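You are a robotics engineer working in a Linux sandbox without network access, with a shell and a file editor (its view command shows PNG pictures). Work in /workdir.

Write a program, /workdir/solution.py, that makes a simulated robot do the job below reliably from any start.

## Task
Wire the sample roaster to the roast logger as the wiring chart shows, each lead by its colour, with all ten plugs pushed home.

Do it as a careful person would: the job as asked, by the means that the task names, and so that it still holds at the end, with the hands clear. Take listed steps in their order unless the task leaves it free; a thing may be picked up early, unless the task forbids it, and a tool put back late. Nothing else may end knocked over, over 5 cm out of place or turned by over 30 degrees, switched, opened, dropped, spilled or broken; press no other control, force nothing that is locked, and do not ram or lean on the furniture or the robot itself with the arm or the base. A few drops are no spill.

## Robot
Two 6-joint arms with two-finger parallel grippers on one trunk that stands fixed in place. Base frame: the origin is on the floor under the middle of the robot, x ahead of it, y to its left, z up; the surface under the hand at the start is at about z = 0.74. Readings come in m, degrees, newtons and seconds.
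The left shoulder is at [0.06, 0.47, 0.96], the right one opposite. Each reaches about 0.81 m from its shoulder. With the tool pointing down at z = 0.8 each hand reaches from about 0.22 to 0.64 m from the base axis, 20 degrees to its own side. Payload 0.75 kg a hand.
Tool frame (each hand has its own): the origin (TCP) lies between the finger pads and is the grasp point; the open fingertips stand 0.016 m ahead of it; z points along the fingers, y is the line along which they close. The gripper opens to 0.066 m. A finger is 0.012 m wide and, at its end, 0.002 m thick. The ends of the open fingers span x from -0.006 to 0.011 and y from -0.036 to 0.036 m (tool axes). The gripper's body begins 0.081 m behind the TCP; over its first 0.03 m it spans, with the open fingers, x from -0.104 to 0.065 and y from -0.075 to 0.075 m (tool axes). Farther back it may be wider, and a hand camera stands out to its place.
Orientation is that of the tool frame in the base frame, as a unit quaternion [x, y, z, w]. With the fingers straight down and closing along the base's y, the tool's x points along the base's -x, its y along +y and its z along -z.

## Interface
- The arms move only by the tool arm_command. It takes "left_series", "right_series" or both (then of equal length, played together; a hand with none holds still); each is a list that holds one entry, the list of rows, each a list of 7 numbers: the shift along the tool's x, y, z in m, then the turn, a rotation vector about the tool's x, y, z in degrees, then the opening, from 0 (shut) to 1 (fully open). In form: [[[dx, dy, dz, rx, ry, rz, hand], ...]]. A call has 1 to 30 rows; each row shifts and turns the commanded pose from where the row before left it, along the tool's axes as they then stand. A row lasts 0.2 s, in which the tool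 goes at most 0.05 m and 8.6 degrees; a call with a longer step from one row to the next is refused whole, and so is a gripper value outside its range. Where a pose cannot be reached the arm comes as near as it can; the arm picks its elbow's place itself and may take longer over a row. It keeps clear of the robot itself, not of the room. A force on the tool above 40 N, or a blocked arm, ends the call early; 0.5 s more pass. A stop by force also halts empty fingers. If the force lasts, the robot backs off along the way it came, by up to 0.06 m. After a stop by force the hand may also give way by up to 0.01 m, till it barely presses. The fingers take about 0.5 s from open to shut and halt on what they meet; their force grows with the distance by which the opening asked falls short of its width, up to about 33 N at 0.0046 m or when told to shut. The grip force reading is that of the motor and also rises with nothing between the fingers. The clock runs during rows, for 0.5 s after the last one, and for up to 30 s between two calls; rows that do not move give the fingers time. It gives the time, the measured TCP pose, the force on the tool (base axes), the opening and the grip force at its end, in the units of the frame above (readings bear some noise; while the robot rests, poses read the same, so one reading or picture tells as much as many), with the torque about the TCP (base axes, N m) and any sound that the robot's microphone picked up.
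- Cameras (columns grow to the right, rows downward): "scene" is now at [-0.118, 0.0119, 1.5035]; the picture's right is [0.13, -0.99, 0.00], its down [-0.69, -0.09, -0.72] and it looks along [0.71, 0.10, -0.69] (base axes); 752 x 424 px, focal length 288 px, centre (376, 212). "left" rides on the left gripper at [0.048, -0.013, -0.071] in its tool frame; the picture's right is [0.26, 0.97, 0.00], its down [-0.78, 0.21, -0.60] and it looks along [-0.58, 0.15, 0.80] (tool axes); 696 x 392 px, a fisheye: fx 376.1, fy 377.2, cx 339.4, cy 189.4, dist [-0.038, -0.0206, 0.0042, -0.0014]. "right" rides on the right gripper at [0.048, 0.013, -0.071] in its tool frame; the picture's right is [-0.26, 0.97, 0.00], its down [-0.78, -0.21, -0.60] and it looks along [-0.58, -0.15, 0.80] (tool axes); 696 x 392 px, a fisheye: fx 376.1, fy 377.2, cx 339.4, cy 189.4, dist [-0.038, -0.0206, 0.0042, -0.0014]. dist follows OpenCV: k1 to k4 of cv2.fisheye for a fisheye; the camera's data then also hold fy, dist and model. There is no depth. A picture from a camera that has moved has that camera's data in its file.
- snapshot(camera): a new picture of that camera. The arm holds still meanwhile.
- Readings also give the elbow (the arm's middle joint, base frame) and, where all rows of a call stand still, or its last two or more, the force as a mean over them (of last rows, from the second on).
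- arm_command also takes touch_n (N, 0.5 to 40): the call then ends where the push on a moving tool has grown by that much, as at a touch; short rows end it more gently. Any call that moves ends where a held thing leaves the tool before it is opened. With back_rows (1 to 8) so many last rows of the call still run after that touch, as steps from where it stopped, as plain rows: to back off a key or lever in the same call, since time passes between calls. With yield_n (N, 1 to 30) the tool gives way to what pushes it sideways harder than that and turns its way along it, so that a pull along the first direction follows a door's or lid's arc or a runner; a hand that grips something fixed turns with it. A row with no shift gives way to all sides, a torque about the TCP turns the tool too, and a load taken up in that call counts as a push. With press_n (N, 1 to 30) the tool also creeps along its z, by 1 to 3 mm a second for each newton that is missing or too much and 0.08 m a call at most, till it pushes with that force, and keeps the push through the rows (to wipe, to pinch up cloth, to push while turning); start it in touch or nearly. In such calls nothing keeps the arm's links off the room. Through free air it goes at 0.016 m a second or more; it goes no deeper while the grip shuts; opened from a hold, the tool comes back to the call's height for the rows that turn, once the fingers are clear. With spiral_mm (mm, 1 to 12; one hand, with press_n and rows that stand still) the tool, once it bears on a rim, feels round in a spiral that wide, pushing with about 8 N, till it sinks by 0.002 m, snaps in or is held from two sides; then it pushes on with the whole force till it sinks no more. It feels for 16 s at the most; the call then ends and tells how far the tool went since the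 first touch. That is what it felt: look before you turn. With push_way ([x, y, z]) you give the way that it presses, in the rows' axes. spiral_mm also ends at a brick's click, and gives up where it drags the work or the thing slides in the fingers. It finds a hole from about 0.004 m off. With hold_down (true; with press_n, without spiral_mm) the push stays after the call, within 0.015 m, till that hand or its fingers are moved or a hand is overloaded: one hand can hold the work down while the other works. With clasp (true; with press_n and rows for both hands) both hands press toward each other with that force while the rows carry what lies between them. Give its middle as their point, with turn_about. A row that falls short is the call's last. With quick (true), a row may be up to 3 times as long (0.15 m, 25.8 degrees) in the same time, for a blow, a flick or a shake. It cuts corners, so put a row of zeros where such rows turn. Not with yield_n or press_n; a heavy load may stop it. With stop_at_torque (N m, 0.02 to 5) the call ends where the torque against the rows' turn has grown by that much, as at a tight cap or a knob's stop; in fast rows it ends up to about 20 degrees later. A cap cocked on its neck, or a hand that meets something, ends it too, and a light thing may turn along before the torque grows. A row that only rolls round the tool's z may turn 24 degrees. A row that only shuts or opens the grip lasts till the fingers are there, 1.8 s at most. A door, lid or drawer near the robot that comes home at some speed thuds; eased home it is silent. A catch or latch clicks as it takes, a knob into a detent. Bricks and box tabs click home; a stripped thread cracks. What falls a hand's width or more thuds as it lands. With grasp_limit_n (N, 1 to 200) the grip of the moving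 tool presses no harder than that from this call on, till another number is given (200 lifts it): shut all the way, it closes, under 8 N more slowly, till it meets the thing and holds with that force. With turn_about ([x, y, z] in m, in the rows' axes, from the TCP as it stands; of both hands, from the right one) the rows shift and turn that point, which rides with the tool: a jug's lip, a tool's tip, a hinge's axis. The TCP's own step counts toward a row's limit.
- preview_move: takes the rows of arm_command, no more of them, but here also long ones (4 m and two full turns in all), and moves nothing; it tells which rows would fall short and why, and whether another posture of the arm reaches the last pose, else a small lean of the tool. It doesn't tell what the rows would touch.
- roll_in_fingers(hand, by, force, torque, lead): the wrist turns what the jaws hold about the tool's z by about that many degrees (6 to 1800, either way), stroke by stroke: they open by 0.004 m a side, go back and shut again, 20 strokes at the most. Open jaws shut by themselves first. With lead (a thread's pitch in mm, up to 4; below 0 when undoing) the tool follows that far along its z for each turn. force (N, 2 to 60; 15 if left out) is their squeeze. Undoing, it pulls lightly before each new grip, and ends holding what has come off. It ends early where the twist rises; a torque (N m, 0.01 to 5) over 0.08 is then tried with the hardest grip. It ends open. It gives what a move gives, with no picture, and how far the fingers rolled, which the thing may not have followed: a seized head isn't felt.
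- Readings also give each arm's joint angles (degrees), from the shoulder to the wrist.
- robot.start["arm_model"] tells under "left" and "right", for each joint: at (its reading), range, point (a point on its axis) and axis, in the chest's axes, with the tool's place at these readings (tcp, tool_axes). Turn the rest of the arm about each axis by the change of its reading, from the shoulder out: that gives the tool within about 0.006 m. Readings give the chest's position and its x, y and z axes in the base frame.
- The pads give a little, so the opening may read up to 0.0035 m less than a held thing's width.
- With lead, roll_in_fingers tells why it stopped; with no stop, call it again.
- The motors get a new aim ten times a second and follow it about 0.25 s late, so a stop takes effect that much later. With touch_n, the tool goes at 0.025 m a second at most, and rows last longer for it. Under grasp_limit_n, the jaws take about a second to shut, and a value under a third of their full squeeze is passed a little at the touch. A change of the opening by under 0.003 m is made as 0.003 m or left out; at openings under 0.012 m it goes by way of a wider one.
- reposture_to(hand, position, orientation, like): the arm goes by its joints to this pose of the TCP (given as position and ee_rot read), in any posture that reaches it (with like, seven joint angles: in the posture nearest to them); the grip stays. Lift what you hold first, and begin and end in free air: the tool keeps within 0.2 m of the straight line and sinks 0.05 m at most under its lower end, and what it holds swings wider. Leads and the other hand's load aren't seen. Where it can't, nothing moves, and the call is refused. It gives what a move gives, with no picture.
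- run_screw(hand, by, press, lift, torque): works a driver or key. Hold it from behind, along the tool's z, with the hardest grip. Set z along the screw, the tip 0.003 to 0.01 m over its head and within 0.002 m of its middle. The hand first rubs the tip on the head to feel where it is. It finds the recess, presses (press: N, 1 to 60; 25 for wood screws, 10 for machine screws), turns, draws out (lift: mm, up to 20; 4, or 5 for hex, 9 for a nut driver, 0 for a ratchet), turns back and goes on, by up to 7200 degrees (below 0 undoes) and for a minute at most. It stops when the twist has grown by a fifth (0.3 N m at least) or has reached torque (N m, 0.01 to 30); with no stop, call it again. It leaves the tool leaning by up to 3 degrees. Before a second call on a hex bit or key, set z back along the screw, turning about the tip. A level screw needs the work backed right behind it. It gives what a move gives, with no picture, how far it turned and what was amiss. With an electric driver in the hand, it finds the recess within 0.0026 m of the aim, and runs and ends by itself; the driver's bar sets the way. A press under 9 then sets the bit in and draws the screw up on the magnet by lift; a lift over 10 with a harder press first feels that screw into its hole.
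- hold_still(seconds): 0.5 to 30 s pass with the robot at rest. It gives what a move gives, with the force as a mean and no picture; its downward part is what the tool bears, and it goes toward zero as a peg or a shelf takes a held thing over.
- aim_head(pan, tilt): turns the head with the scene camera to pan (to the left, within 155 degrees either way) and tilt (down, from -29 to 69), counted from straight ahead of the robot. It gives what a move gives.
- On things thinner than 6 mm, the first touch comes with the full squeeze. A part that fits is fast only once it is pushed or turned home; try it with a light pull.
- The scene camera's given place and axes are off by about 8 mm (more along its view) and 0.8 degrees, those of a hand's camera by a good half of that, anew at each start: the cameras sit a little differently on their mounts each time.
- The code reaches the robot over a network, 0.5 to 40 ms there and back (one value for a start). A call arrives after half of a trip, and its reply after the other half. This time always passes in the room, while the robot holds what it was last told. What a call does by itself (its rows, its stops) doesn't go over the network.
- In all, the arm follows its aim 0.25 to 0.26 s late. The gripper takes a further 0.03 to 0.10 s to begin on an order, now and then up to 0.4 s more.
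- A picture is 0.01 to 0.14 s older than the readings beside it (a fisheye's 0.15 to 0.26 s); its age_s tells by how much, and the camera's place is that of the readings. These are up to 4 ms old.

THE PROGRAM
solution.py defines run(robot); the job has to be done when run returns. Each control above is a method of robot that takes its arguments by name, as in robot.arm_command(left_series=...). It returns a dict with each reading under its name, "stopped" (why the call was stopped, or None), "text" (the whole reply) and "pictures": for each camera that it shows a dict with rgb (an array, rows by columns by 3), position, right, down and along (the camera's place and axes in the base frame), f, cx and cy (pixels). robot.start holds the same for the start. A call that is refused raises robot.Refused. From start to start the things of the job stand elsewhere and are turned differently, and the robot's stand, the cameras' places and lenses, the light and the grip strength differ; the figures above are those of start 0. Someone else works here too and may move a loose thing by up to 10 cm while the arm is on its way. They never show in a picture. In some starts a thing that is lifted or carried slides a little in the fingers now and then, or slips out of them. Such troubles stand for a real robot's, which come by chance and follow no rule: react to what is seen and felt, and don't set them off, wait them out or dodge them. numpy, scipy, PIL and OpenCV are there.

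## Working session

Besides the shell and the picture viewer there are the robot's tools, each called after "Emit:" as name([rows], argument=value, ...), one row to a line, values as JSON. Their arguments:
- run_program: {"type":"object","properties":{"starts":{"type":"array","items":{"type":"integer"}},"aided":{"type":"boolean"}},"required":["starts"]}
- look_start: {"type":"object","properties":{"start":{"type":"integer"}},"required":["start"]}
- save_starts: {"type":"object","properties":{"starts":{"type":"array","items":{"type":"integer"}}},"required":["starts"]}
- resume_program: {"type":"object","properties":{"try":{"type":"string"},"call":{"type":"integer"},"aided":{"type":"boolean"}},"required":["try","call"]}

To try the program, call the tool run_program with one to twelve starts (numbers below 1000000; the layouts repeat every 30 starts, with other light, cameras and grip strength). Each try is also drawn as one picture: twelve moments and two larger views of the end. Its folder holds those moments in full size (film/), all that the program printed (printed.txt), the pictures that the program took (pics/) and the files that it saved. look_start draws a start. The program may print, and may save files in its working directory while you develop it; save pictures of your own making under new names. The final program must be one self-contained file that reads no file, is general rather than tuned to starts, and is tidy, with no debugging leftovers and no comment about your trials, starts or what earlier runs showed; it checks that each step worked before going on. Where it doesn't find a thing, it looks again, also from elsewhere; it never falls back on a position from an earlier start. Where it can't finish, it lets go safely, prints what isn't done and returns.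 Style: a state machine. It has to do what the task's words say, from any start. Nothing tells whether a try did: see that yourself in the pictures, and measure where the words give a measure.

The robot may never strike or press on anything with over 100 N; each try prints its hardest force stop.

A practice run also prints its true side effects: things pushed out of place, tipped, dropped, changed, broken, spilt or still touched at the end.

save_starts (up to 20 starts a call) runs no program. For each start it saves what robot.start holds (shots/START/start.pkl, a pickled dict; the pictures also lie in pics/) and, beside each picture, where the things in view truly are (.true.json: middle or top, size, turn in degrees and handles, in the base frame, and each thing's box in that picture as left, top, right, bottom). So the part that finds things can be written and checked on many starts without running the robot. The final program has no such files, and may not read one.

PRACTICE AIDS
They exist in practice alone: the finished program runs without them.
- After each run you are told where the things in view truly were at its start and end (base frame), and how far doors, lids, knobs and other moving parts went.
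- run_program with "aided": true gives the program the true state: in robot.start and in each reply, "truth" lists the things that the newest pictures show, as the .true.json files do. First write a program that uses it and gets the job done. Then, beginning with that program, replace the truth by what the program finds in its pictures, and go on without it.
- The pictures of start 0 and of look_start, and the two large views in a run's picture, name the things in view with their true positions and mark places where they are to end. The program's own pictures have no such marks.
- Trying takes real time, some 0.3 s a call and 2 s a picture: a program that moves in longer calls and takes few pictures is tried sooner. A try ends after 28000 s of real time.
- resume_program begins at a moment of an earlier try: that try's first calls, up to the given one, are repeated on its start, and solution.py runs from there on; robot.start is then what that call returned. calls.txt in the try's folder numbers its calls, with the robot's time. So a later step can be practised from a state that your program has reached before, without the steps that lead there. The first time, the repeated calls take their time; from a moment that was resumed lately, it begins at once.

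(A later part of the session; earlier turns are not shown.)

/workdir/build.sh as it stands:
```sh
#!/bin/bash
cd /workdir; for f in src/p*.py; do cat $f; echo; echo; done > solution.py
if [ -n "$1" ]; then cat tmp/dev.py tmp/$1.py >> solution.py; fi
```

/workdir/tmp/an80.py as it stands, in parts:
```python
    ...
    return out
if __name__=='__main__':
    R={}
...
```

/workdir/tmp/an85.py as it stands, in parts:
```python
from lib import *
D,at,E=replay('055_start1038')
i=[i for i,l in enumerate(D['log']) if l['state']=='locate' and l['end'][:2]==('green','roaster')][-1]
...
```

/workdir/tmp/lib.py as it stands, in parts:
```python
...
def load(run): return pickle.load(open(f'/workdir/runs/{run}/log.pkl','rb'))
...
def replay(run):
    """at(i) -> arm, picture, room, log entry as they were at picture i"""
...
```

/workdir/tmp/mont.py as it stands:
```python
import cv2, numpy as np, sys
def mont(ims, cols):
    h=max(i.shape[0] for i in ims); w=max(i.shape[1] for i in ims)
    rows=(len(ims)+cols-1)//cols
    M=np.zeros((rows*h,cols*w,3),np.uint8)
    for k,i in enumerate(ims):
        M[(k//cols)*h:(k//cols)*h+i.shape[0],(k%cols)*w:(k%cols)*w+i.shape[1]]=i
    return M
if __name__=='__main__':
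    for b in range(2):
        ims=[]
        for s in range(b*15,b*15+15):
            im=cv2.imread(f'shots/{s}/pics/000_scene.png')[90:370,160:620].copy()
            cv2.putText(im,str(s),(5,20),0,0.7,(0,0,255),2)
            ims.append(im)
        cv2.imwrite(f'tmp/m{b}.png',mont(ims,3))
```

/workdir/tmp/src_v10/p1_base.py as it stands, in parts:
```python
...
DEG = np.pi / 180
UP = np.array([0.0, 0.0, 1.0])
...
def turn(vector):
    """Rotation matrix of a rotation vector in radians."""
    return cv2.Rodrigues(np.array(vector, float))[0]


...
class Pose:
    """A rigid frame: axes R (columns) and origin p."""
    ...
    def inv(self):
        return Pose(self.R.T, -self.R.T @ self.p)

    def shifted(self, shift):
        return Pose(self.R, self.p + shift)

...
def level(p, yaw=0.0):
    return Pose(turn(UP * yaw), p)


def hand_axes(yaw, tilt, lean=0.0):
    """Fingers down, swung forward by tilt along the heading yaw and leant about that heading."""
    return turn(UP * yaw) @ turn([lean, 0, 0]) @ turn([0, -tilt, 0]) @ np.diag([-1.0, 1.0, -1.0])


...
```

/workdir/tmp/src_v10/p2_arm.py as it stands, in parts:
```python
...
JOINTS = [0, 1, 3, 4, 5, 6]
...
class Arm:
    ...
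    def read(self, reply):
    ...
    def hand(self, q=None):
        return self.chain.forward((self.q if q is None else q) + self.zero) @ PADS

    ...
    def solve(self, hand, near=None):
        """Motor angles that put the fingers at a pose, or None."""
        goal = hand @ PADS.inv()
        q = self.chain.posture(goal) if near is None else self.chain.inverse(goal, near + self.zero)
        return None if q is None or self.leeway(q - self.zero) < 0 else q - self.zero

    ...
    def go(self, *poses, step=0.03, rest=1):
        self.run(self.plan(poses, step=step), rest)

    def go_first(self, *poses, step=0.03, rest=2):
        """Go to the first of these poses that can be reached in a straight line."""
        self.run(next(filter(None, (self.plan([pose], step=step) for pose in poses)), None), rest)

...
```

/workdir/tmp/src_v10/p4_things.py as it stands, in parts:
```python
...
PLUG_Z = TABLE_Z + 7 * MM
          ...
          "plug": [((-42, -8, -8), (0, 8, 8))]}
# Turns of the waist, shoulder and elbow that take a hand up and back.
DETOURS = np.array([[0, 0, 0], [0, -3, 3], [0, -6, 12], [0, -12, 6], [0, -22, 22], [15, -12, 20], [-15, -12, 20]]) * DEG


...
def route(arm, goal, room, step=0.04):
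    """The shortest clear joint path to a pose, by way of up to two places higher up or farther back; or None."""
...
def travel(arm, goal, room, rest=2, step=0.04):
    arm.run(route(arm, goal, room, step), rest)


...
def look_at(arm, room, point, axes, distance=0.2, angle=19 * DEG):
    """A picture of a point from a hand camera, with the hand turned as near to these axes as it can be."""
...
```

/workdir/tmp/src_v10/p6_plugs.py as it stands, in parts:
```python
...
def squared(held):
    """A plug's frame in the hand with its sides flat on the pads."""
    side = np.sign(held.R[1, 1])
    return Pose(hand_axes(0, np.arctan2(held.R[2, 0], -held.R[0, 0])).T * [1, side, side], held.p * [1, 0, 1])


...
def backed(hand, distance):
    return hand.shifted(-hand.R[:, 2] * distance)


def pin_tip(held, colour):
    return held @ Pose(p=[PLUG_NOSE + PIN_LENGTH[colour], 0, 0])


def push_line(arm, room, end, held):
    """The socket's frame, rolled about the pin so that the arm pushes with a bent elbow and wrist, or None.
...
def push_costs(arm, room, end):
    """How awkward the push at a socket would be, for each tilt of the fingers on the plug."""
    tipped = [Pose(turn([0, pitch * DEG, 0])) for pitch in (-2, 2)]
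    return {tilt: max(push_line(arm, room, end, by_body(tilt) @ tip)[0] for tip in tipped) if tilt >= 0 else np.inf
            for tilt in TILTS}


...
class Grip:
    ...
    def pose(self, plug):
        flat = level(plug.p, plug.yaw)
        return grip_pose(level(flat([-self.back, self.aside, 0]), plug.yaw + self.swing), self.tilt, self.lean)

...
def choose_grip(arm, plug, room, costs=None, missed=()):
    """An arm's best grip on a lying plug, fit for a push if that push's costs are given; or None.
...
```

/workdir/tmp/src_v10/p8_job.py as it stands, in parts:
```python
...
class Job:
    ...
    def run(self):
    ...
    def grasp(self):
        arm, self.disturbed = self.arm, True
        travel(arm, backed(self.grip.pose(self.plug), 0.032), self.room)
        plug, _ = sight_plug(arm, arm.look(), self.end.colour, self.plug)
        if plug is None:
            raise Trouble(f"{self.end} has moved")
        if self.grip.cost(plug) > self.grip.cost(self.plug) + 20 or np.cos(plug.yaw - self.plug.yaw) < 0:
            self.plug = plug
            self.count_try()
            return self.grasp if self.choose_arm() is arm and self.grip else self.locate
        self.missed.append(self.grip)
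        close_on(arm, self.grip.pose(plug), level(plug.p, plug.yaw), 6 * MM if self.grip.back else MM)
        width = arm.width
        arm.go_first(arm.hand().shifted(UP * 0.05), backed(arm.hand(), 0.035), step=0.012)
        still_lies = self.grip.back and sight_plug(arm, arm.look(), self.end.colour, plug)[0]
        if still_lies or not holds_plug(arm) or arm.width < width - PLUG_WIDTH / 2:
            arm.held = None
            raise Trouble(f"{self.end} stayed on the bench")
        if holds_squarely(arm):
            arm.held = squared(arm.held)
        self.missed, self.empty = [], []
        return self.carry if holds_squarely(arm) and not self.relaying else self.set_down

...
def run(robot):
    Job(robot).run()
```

```bash
cd /workdir && cat > tmp/an86.py <<'E'
from lib import *
import glob,collections
Q=collections.defaultdict(list)
for r in sorted(glob.glob('/workdir/runs/0[345]*/log.pkl'))[-70:]:
    try: L=pickle.load(open(r,'rb'))['log']
    except Exception: continue
    for k,l in enumerate(L):
        if l['cam']!='scene':
            q=np.array(l['read'][l['cam']+'_joint angles'])[JOINTS]; Q[l['state']].append(abs(q[3]))
            if abs(q[3])>100: print(r[14:-8],k,l['state'],q)
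for s,v in Q.items(): print(s,len(v),np.percentile(v,[50,95,99,100]))
E
python3 tmp/an86.py
```

```text
036_start102 47 check [ 15.6  20.3 126.2 108.   26.  -80.6]
036_start102 93 check [ 15.7  20.9 125.5 109.2  26.4 -82.3]
036_start86 83 grasp [  26.    34.4  108.   100.7   16.5 -164.8]
036_start86 89 grasp [  25.1   34.   109.4  100.7   17.3 -166.1]
036_start86 116 locate [  38.4    5.2  147.4  125.6   15.3 -140.9]
036_start86 117 grasp [  41.4   22.2  134.6  143.5   16.3 -155. ]
036_start86 118 grasp [  41.9   19.   130.6  126.5   11.2 -137.4]
036_start89 45 carry [ 27.5  28.8 117.  114.9  30.6 -65.1]
036_start89 46 line_up [ 24.7  37.1 106.7 108.1  30.6 -60.2]
036_start89 47 check [ 23.2  29.8 115.4 126.   29.  -76.2]
036_start89 93 check [ 23.1  30.3 114.3 124.8  29.9 -75.1]
040_start103 49 draw_back [  24.2   27.4  123.7  136.6   20.4 -106.9]
040_start103 50 line_up [ 22.6  29.4 118.5 123.3  18.7 -94.2]
040_start106 49 check [ 15.3  19.5 128.1 111.2  22.5 -83.7]
040_start106 95 check [ 15.6  19.6 127.7 111.3  22.1 -83.1]
043_start108 4 carry [ 22.4  26.3 125.1 124.3  33.6 -81.5]
043_start108 5 line_up [ 19.7  34.5 114.2 116.   33.4 -76. ]
046_start111 48 check [ 14.9  23.1 123.  108.5  25.9 -76.4]
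046_start111 94 check [ 14.9  23.  123.  108.9  25.5 -76.7]
046_start112 51 draw_back [  15.5   25.   128.8  129.2   23.8 -102.9]
046_start112 52 line_up [ 14.4  27.4 122.7 118.   22.  -90.7]
046_start116 47 check [ 14.8  22.  124.1 108.9  25.7 -74. ]
046_start116 97 check [ 14.3  22.7 123.5 108.7  26.  -74.6]
046_start118 44 carry [  35.3   19.   132.5 -115.5   27.5  147.1]
046_start119 48 carry [ 27.3  28.2 117.7 116.6  30.4 -64.9]
046_start119 49 line_up [ 25.   36.7 107.4 109.7  29.6 -60. ]
046_start119 50 check [ 23.5  28.9 117.3 128.3  29.  -79.2]
046_start119 104 check [ 23.3  29.4 116.1 127.6  30.3 -79. ]
046_start119 114 check [ 23.4  29.5 116.3 126.6  30.1 -78.1]
046_start120 47 carry [ -0.7  18.9 134.2 102.5  33.  -77.7]
046_start122 44 carry [ 18.9  22.2 127.3 108.5  28.  -76.3]
046_start122 46 check [ 14.7  22.9 122.9 108.8  27.1 -76.9]
046_start122 92 check [ 14.6  23.6 122.8 107.8  26.8 -75.9]
052_start1016 43 draw_back [  24.    26.1  126.3  141.7   18.7 -105.9]
052_start1016 44 line_up [ 22.2  27.9 120.5 125.4  15.8 -89.3]
052_start1019 40 carry [ 26.9  27.9 117.3 113.6  30.7 -62.9]
052_start1019 41 line_up [ 23.5  36.8 107.9 109.1  33.1 -60.5]
052_start1019 42 check [ 23.1  27.3 118.6 127.3  29.2 -78. ]
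052_start1019 82 check [ 23.2  27.5 117.9 125.5  30.1 -76.6]
052_start1020 46 carry [ -1.2  19.4 133.6 100.6  34.3 -76.7]
052_start1020 47 line_up [ -1.   27.7 124.1 100.4  32.8 -76.9]
053_start1022 41 carry [ 18.5  21.7 127.6 109.2  27.2 -75.4]
053_start1022 43 check [ 14.2  22.3 124.5 108.6  27.9 -77.2]
053_start1022 88 check [ 14.1  23.  124.1 111.6  29.4 -80.3]
053_start1022 98 check [ 14.3  23.  123.2 110.8  29.  -79.6]
053_start1026 44 check [ 14.2  23.2 122.2 104.4  27.4 -76.8]
053_start1026 84 check [ 14.4  23.4 121.9 105.3  27.  -77.7]
053_start1033 46 draw_back [  24.3   26.6  125.3  138.3   21.3 -108.8]
053_start1033 47 line_up [ 22.6  28.7 120.1 129.5  19.5 -99.9]
calibrate 860 [41.2 85.8 88.9 90.9]
read_chart 279 [32.2 40.7 42.8 42.9]
share_out 50 [32.4 60.4 66.3 68.8]
locate 697 [ 24.9  44.9  59.8 125.6]
grasp 1080 [ 26.4  51.1  71.7 143.5]
carry 614 [ 44.8  68.  107.7 124.3]
line_up 704 [ 43.7  68.5 107.9 129.5]
check 1585 [ 35.1  56.8 108.6 128.3]
draw_back 93 [ 51.4  71.5 138.6 141.7]
search 37 [18.9 28.  28.7 28.7]
```

```bash
cd /workdir && cat > tmp/an87.py <<'E'
from lib import *
import lib,time
from multiprocessing import Pool
cv2.setNumThreads(1)
OLD=DETOURS.copy()
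SETS={'old':OLD,'high':np.r_[OLD,np.array([[0,-26,4]])*DEG],'two':np.r_[OLD,np.array([[0,-22,-4],[0,-36,6]])*DEG]}
RUNS=['055_start1038','052_start1019','052_start1018','052_start1021']; CA={}
class Stop(Exception): pass
def job(seed):
    r=np.random.default_rng(seed); run=RUNS[seed%4]
    if run not in CA: CA[run]=replay(run)
    D,at,E=CA[run]
    I=[i for i,l in enumerate(D['log']) if l['state']=='locate']; a,_,room,l=at(r.choice(I))
    end=[e for e in room.ends if (e.colour,e.device)==l['end'][:2]][0]; a.held=None
    side=room.side(end); dev=room.frames[end.device].p
    plug=level([r.uniform(0.24,dev[0]-0.02),dev[1]+side*r.uniform(-0.15,0.28),PLUG_Z],side*r.uniform(-40,130)*DEG)@Pose(turn([r.choice([0,0,1,-1])*r.uniform(20,40)*DEG,0,0]))
    costs=push_costs(a,room,end); g=choose_grip(a,plug,room,costs); direct=g is not None
    g=g or choose_grip(a,plug,room)
    if g is None: return None
    rest=Pose(hand_axes(0,0),[0.27,a.sign*0.47,1.03]); out={}
    for name,dt in SETS.items():
        lib.DETOURS=dt; a.q=a.solve(rest); a.opening=g.opening; a.held=None; t=time.time()
        def run_(path,rest=1):
            if path is None: raise Stop
            a.q=path[-1]
        a.run=run_; a.look=lambda:None; stage='look'
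        try:
            flat=level(plug.p,plug.yaw); g0=choose_grip(a,flat,room,costs if direct else None)
            look_at(a,room,plug.p,g0.pose(flat).R if g0 else hand_axes(0,20*DEG))
            stage='grip'; h=g.pose(plug); travel(a,backed(h,0.032),room)
            a.q=a.solve(h,a.q); q4=a.q[3]/DEG; a.opening=0; a.held=squared(h.inv()@flat)
            stage='lift'; a.go_first(h.shifted(UP*0.05),backed(h,0.035))
            if direct:
                stage='line'; line=push_line(a,room,end,a.held)[1]
                if line is None: raise Stop
                stage='carry'; travel(a,(line@Pose(p=[-0.085,0,0])).shifted(UP*0.025)@a.held.inv(),room,step=0.03)
                stage='line_up'; tip=pin_tip(a.held,end.colour); a.go(*(line@Pose(p=[x,0,0])@tip.inv() for x in (-0.044,-0.014,0.01)),step=0.007)
            a.held=None; a.opening=0.022; stage='let_go'; hh=a.hand(); a.go_first(backed(hh,0.04),hh.shifted(UP*0.04),backed(hh,0.02))
            stage='park'; travel(a,rest,room); stage='ok'
        except (Stop,Trouble): pass
        out[name]=(stage,time.time()-t)
        if stage=='ok': break
    return seed,out,a.solve(g.pose(plug))/DEG
if __name__=='__main__':
    with Pool() as P: R=[r for r in P.map(job,range(int(sys.argv[1]))) if r]
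    print(len(R))
    for seed,out,q in R:
        if out['old'][0]!='ok': print(seed,{k:'%s %.0fs'%v for k,v in out.items()},q.round())
E
time timeout 570 python3 tmp/an87.py 500
```

```text
494
15 {'old': 'carry 1s', 'high': 'ok 1s'} [  20.   34.  130.  132.   39. -124.]
145 {'old': 'grip 0s', 'high': 'ok 1s'} [ -23.   21.  155.  102.   38. -124.]
193 {'old': 'grip 0s', 'high': 'ok 0s'} [   6.   19.  159.  140.   36. -150.]
224 {'old': 'grip 0s', 'high': 'ok 1s'} [  33.   25.  148.  148.   37. -126.]
277 {'old': 'grip 0s', 'high': 'ok 0s'} [  42.   28.  135.  139.   30. -114.]
458 {'old': 'grip 0s', 'high': 'ok 1s'} [  37.   27.  140.  144.   33. -117.]
464 {'old': 'grip 0s', 'high': 'ok 0s'} [   8.   20.  153. -150.   31.  142.]
472 {'old': 'grip 0s', 'high': 'ok 1s'} [  29.   24.  152. -141.   41.  128.]
474 {'old': 'grip 0s', 'high': 'grip 0s', 'two': 'ok 0s'} [  -5.   22.  160.  165.   43. -137.]
487 {'old': 'grip 0s', 'high': 'ok 0s'} [-15.  13. 157. 102.  21. -81.]
real	4m30.390s
user	8m32.304s
sys	0m0.691s
```

```bash
cd /workdir && python3 - <<'E'
def sub(path,a,b):
    s=open(path).read(); assert s.count(a)==1,(path,a,s.count(a)); open(path,'w').write(s.replace(a,b))
sub('src/p4_things.py','''# Turns of the waist, shoulder and elbow that take a hand up and back.
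DETOURS = np.array([[0, 0, 0], [0, -3, 3], [0, -6, 12], [0, -12, 6], [0, -22, 22], [15, -12, 20], [-15, -12, 20]]) * DEG
''','''# Turns of the waist, shoulder and elbow that take a hand up and back, the last ones high enough to swing the wrist.
DETOURS = np.radians([[0, 0, 0], [0, -3, 3], [0, -6, 12], [0, -12, 6], [0, -22, 22], [15, -12, 20], [-15, -12, 20],
                      [0, -22, -4], [0, -26, 4], [0, -36, 6]])
''')
sub('src/p8_job.py','''        travel(arm, backed(self.grip.pose(self.plug), 0.032), self.room)
''','''        path = route(arm, backed(self.grip.pose(self.plug), 0.032), self.room)
        if path is None:
            self.missed.append(self.grip)
        arm.run(path, rest=2)
''')
sub('tmp/an87.py',"SETS={'old':OLD,'high':np.r_[OLD,np.array([[0,-26,4]])*DEG],'two':np.r_[OLD,np.array([[0,-22,-4],[0,-36,6]])*DEG]}","SETS={'old':OLD}")
sub('tmp/an87.py',"range(int(sys.argv[1]))","[15,145,193,224,277,458,464,472,474,487,*range(500,500+int(sys.argv[1]))]")
E
python3 tmp/an85.py | sed -n 9p; time timeout 575 python3 tmp/an87.py 800
```

```text
True [[-175.  175.]
Still running in the background as job /tmp/bash_jobs.1000/15a78157339a (pid 13959).
```

```bash
cd /workdir && time timeout 560 python3 tmp/an87.py 450
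```

```text
456
real	6m22.157s
user	10m34.474s
sys	0m1.402s
```

```bash
cd /workdir && cat tmp/mkres.py tmp/e25.py; sed -n 340,352p runs/054_start1038/calls.txt | cut -c1-80; grep -n "green plug for socket 2 of the roaster" runs/055_start1038/notes.txt | head -12
```

```text
# usage: mkres.py RUN CALL  -> prints RES constant for a resumed dev run
import sys,pickle,numpy as np
run,call=sys.argv[1],int(sys.argv[2])
def plain(x):
    if isinstance(x,dict): return {k:plain(v) for k,v in x.items()}
    if isinstance(x,(tuple,list)): return [plain(v) for v in x]
    if isinstance(x,(str,bool,int,type(None))): return x
    if isinstance(x,np.bool_): return bool(x)
    return np.round(x,7).tolist()
D=pickle.load(open(f'/workdir/runs/{run}/log.pkl','rb')); S=D['start']
nxt=[l for l in D['log'] if l['n']>call]; l=nxt[0] if nxt else D['log'][-1]
grey={s:[x['grey'] for x in D['log'] if x['cam']==s and x['grey'] is not None][-1:] for s in ('left','right')}
print('RES=',plain(dict(start={k:S[k] for k in ('arm_model','chest axes','chest position')},cams={s:{k:v for k,v in S['pictures'][s].items() if k in('right','down','along','position','f','cx','cy')} for s in('left','right')},
  cal=pickle.load(open(f'/workdir/runs/{run}/cal.pkl','rb')),frames=l['frames'],ends=[list(e) for e in l['ends']],grey=grey,arms=[x for x in open(f'/workdir/runs/{run}/notes.txt') if x.startswith('     arms') or x.startswith('    arms')][0].split()[1:],side_frames={s:[x['frames'] for x in D['log'] if x['cam']==s and x['n']<=max(call,l['n'])][-1] for s in('left','right')})))
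print('''
def resume(robot,first):
    class R:
        Refused=robot.Refused
        start={**robot.start,**RES['start'],'pictures':{s:{**c,'rgb':np.zeros((2,2,3))} for s,c in RES['cams'].items()}}
        def __getattr__(s,n): return getattr(robot,n)
    def tweak(J):
        Z,F,E=RES['cal']; P=lambda v:Pose(np.array(v[0]),v[1])
        for n,a in J.arms.items():
            a.zero=np.array(Z[n][0]); a.mount=P(Z[n][1:]); a.opening=a.width
            for g in RES['grey'][a.side]: a.light=Light.__new__(Light); a.light.grey=np.array(g[0],np.float32); a.light.ceiling=g[1]
        J.room.frames={k:P(v) for k,v in RES['frames'].items()}; J.scene_eye=P(E)
        J.calibrations={a:Calibration(a,{k:P(v) for k,v in RES['side_frames'][a.side].items()}) for a in J.arms.values()}
        J.room.ends=[End(*e) for e in RES['ends']]
        for e,s in zip(J.room.ends,RES['arms']): e.snapped=e.home=e.seated; e.arm=J.arms['roaster' if s=='l' else 'logger']
        def start(): return first(J)
        J.find_devices=start
    dev_run(R(),tweak)
def true_plug(J,colour,near):
    t=min((t for t in J.robot.truth if t['name']==colour+' plug'),key=lambda t:np.linalg.norm(np.array(t['centre'])-near)); return t['centre'],t['yaw'],t['tilt']
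''')
def first(J):
    for e in J.room.ends: e.tries=1
    old=Job.release
    def release(s): old(s); return s.finish
    Job.release=release
    return J.survey
def run(robot): resume(robot,first)
340 521.0 s arm_command
341 522.7 s arm_command
342 524.6 s arm_command
343 529.7 s arm_command
344 529.7 s snapshot
345 531.8 s arm_command
346 532.7 s arm_command
347 533.6 s arm_command
348 534.6 s arm_command
349 535.5 s arm_command
350 536.4 s arm_command
351 537.4 s arm_command
352 538.3 s arm_command
81:    -> the green plug for socket 2 of the roaster [536.  247.8 747. ] [ 0.  0. 85.]
82:221 locate the green plug for socket 2 of the roaster
85:223 grasp the green plug for socket 2 of the roaster
90:241 set_down the green plug for socket 2 of the roaster
93:258 survey the green plug for socket 2 of the roaster
94:    -> the green plug for socket 2 of the roaster [464.  271.8 747. ] [ 0.  0. 55.]
95:260 locate the green plug for socket 2 of the roaster
98:262 grasp the green plug for socket 2 of the roaster
102:275 carry the green plug for socket 2 of the roaster
104:277 line_up the green plug for socket 2 of the roaster
108:291 insert the green plug for socket 2 of the roaster
112:311 release the green plug for socket 2 of the roaster
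```

```bash
cd /workdir && grep -n snapshot runs/054_start1038/calls.txt | sed -n 42,52p | tr '\n' ';'; ./build.sh full; python3 tmp/mkres.py 055_start1038 258 >> solution.py; cat tmp/e25.py >> solution.py
```

```text
270:270 379.6 s snapshot;272:272 386.7 s snapshot;275:275 398.1 s snapshot;290:290 414.3 s snapshot;310:310 450.2 s snapshot;312:312 455.7 s snapshot;314:314 462.7 s snapshot;316:316 468.4 s snapshot;318:318 475.4 s snapshot;320:320 481.0 s snapshot;322:322 488.3 s snapshot;
```

Emit:
resume_program(try="054_start1038", call=309)

```text
start 1038: the program ran to its end; ended at 533 s after 61 calls; force stops 0; side effects: none; picture: runs/056_start1038/film.png
truly, at the start (base frame, m): yellow lead middle [0.315, 0.081, 0.743]; yellow plug middle [0.315, 0.384, 0.747], turned 0.0 degrees; yellow plug middle [0.315, -0.222, 0.747], turned 0.0 degrees; green lead middle [0.521, -0.058, 0.743]; green plug middle [0.527, 0.244, 0.747], turned -3.0 degrees; green plug middle [0.539, -0.36, 0.747], turned 12.0 degrees; white lead middle [0.473, 0.026, 0.743]; white plug middle [0.513, 0.326, 0.747], turned -8.0 degrees; white plug middle [0.434, -0.275, 0.747], turned -7.0 degrees; blue lead middle [0.253, -0.042, 0.743]; blue plug middle [0.253, 0.259, 0.747], turned 0.0 degrees; blue plug middle [0.254, -0.343, 0.747], turned 0.0 degrees; red lead middle [0.391, -0.098, 0.743]; red plug middle [0.387, 0.202, 0.747], turned 1.0 degrees; red plug middle [0.394, -0.399, 0.747], turned 1.0 degrees
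truly, at the end (base frame, m): yellow lead middle [0.315, 0.081, 0.743]; yellow plug middle [0.315, 0.384, 0.747], turned 0.0 degrees; yellow plug middle [0.315, -0.222, 0.747], turned 0.0 degrees; green lead middle [0.439, 0.005, 0.749]; green plug middle [0.524, 0.245, 0.785], turned -90.0 degrees; green plug middle [0.52, -0.265, 0.747], turned -143.0 degrees; white lead middle [0.413, -0.007, 0.749]; white plug middle [0.524, 0.195, 0.785], turned -89.0 degrees; white plug middle [0.434, -0.293, 0.747], turned -10.0 degrees; blue lead middle [0.334, -0.05, 0.752]; blue plug middle [0.522, 0.145, 0.785], turned -90.0 degrees; blue plug middle [0.254, -0.332, 0.747], turned -2.0 degrees; red lead middle [0.391, -0.111, 0.75]; red plug middle [0.522, 0.095, 0.785], turned -90.0 degrees; red plug middle [0.394, -0.4, 0.747], turned 0.0 degrees; new ring burr middle [0.376, -0.55, 0.751], turned -90.0 degrees
Not done: the yellow plug for socket 1 of the roaster, the yellow plug for socket 2 of the logger, the green plug for socket 2 of the roaster, the green plug for socket 3 of the logger, the white plug for socket 1 of the logger, the blue plug for socket 5 of the logger, the red plug for socket 4 of the logger.
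{'pecks': 1, 'snaps': 3, 'relays': 0, 'troubles': 0, 'again': 0}
```

```bash
cd /workdir && cut -c1-260 runs/056_start1038/notes.txt; ./build.sh && python3 - <<'E'
s=open('solution.py').read().rstrip('\n')+'\n'
open('solution.py','w').write(s)
import ast; ast.parse(s)
print('long:',[i+1 for i,l in enumerate(s.split('\n')) if len(l)>120])
E
rm -rf tmp/src_v11; cp -r src tmp/src_v11; cp solution.py tmp/solution_v11.py; diff tmp/solution_v10.py solution.py
```

```text
0 survey 
    -> the green plug for socket 2 of the roaster [386.  221.8 747. ] [  0.   0. -10.]
1 locate the green plug for socket 2 of the roaster
     seek_plug [386.6 218.4 748.1] [51.3  1.2 -9.3] #1 0.54 0.51 1.00 1.00 0.27 0.35
    grip left False 32 -30 0.025 0.0 0.0 0
3 grasp the green plug for socket 2 of the roaster
     sight_plug [386.3 218.1 748. ] [ 58.7   1.5 -10.6] #2 0.54 0.54 0.99 0.99
     creep 9: (-2.6 -0.5 0.8) (-0.7 0.2 0.2) (1.2 0.5 -0.2) #2
     close_on 0.0129 [ 3.4  0.5 12.9] [-149.7  -32.2  180. ] #2
18 carry the green plug for socket 2 of the roaster
     sight_held [ 2.9  0.1 14.1] [179.4 -32.6 179.3] #3 0.92 0.92 0.93
21 line_up the green plug for socket 2 of the roaster
     creep 11: (-18.2 -0.5 -0.2) (-16.1 -0.2 -0.3) (-14.2 -0.2 0.2) #3
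     sight_held [ 2.8  0.1 14. ] [179.7 -31.8 179.5] #4 0.91 0.91 0.93
     sight_front [543.9 200.6 782.8] #4 1.00
35 insert the green plug for socket 2 of the roaster
     creep 17: (-2.9 0.2 -0.2) (-1.9 0.1 -0.3) (-0.5 0.1 -0.2) (1.0 0.2 -0.1) (2.8 0.1 -0.5) (3.4 0.0 -0.5) (4.2 0.2 -0.6) (4.6 0.1 -0.5) (5.2 -0.1 -0.8) (7.9 -0.0 -0.5) #4
      TEXT 56 ['heard: snap']
     press 5: (9.0 -0.1 -0.8 9N) (9.8 -0.0 -0.6 20N) (11.2 -0.6 -0.9 23N) (14.6 -0.4 -0.7 18N) (15.4 -0.2 -0.7 24N) q [ 34.  34.  99. -46.  34.  69.] #4
57 release the green plug for socket 2 of the roaster
60 finish the green plug for socket 2 of the roaster
long: []
723,724c723,725
< # Turns of the waist, shoulder and elbow that take a hand up and back.
< DETOURS = np.array([[0, 0, 0], [0, -3, 3], [0, -6, 12], [0, -12, 6], [0, -22, 22], [15, -12, 20], [-15, -12, 20]]) * DEG
---
> # Turns of the waist, shoulder and elbow that take a hand up and back, the last ones high enough to swing the wrist.
> DETOURS = np.radians([[0, 0, 0], [0, -3, 3], [0, -6, 12], [0, -12, 6], [0, -22, 22], [15, -12, 20], [-15, -12, 20],
>                       [0, -22, -4], [0, -26, 4], [0, -36, 6]])
1540c1541,1544
<         travel(arm, backed(self.grip.pose(self.plug), 0.032), self.room)
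---
>         path = route(arm, backed(self.grip.pose(self.plug), 0.032), self.room)
>         if path is None:
>             self.missed.append(self.grip)
>         arm.run(path, rest=2)
```

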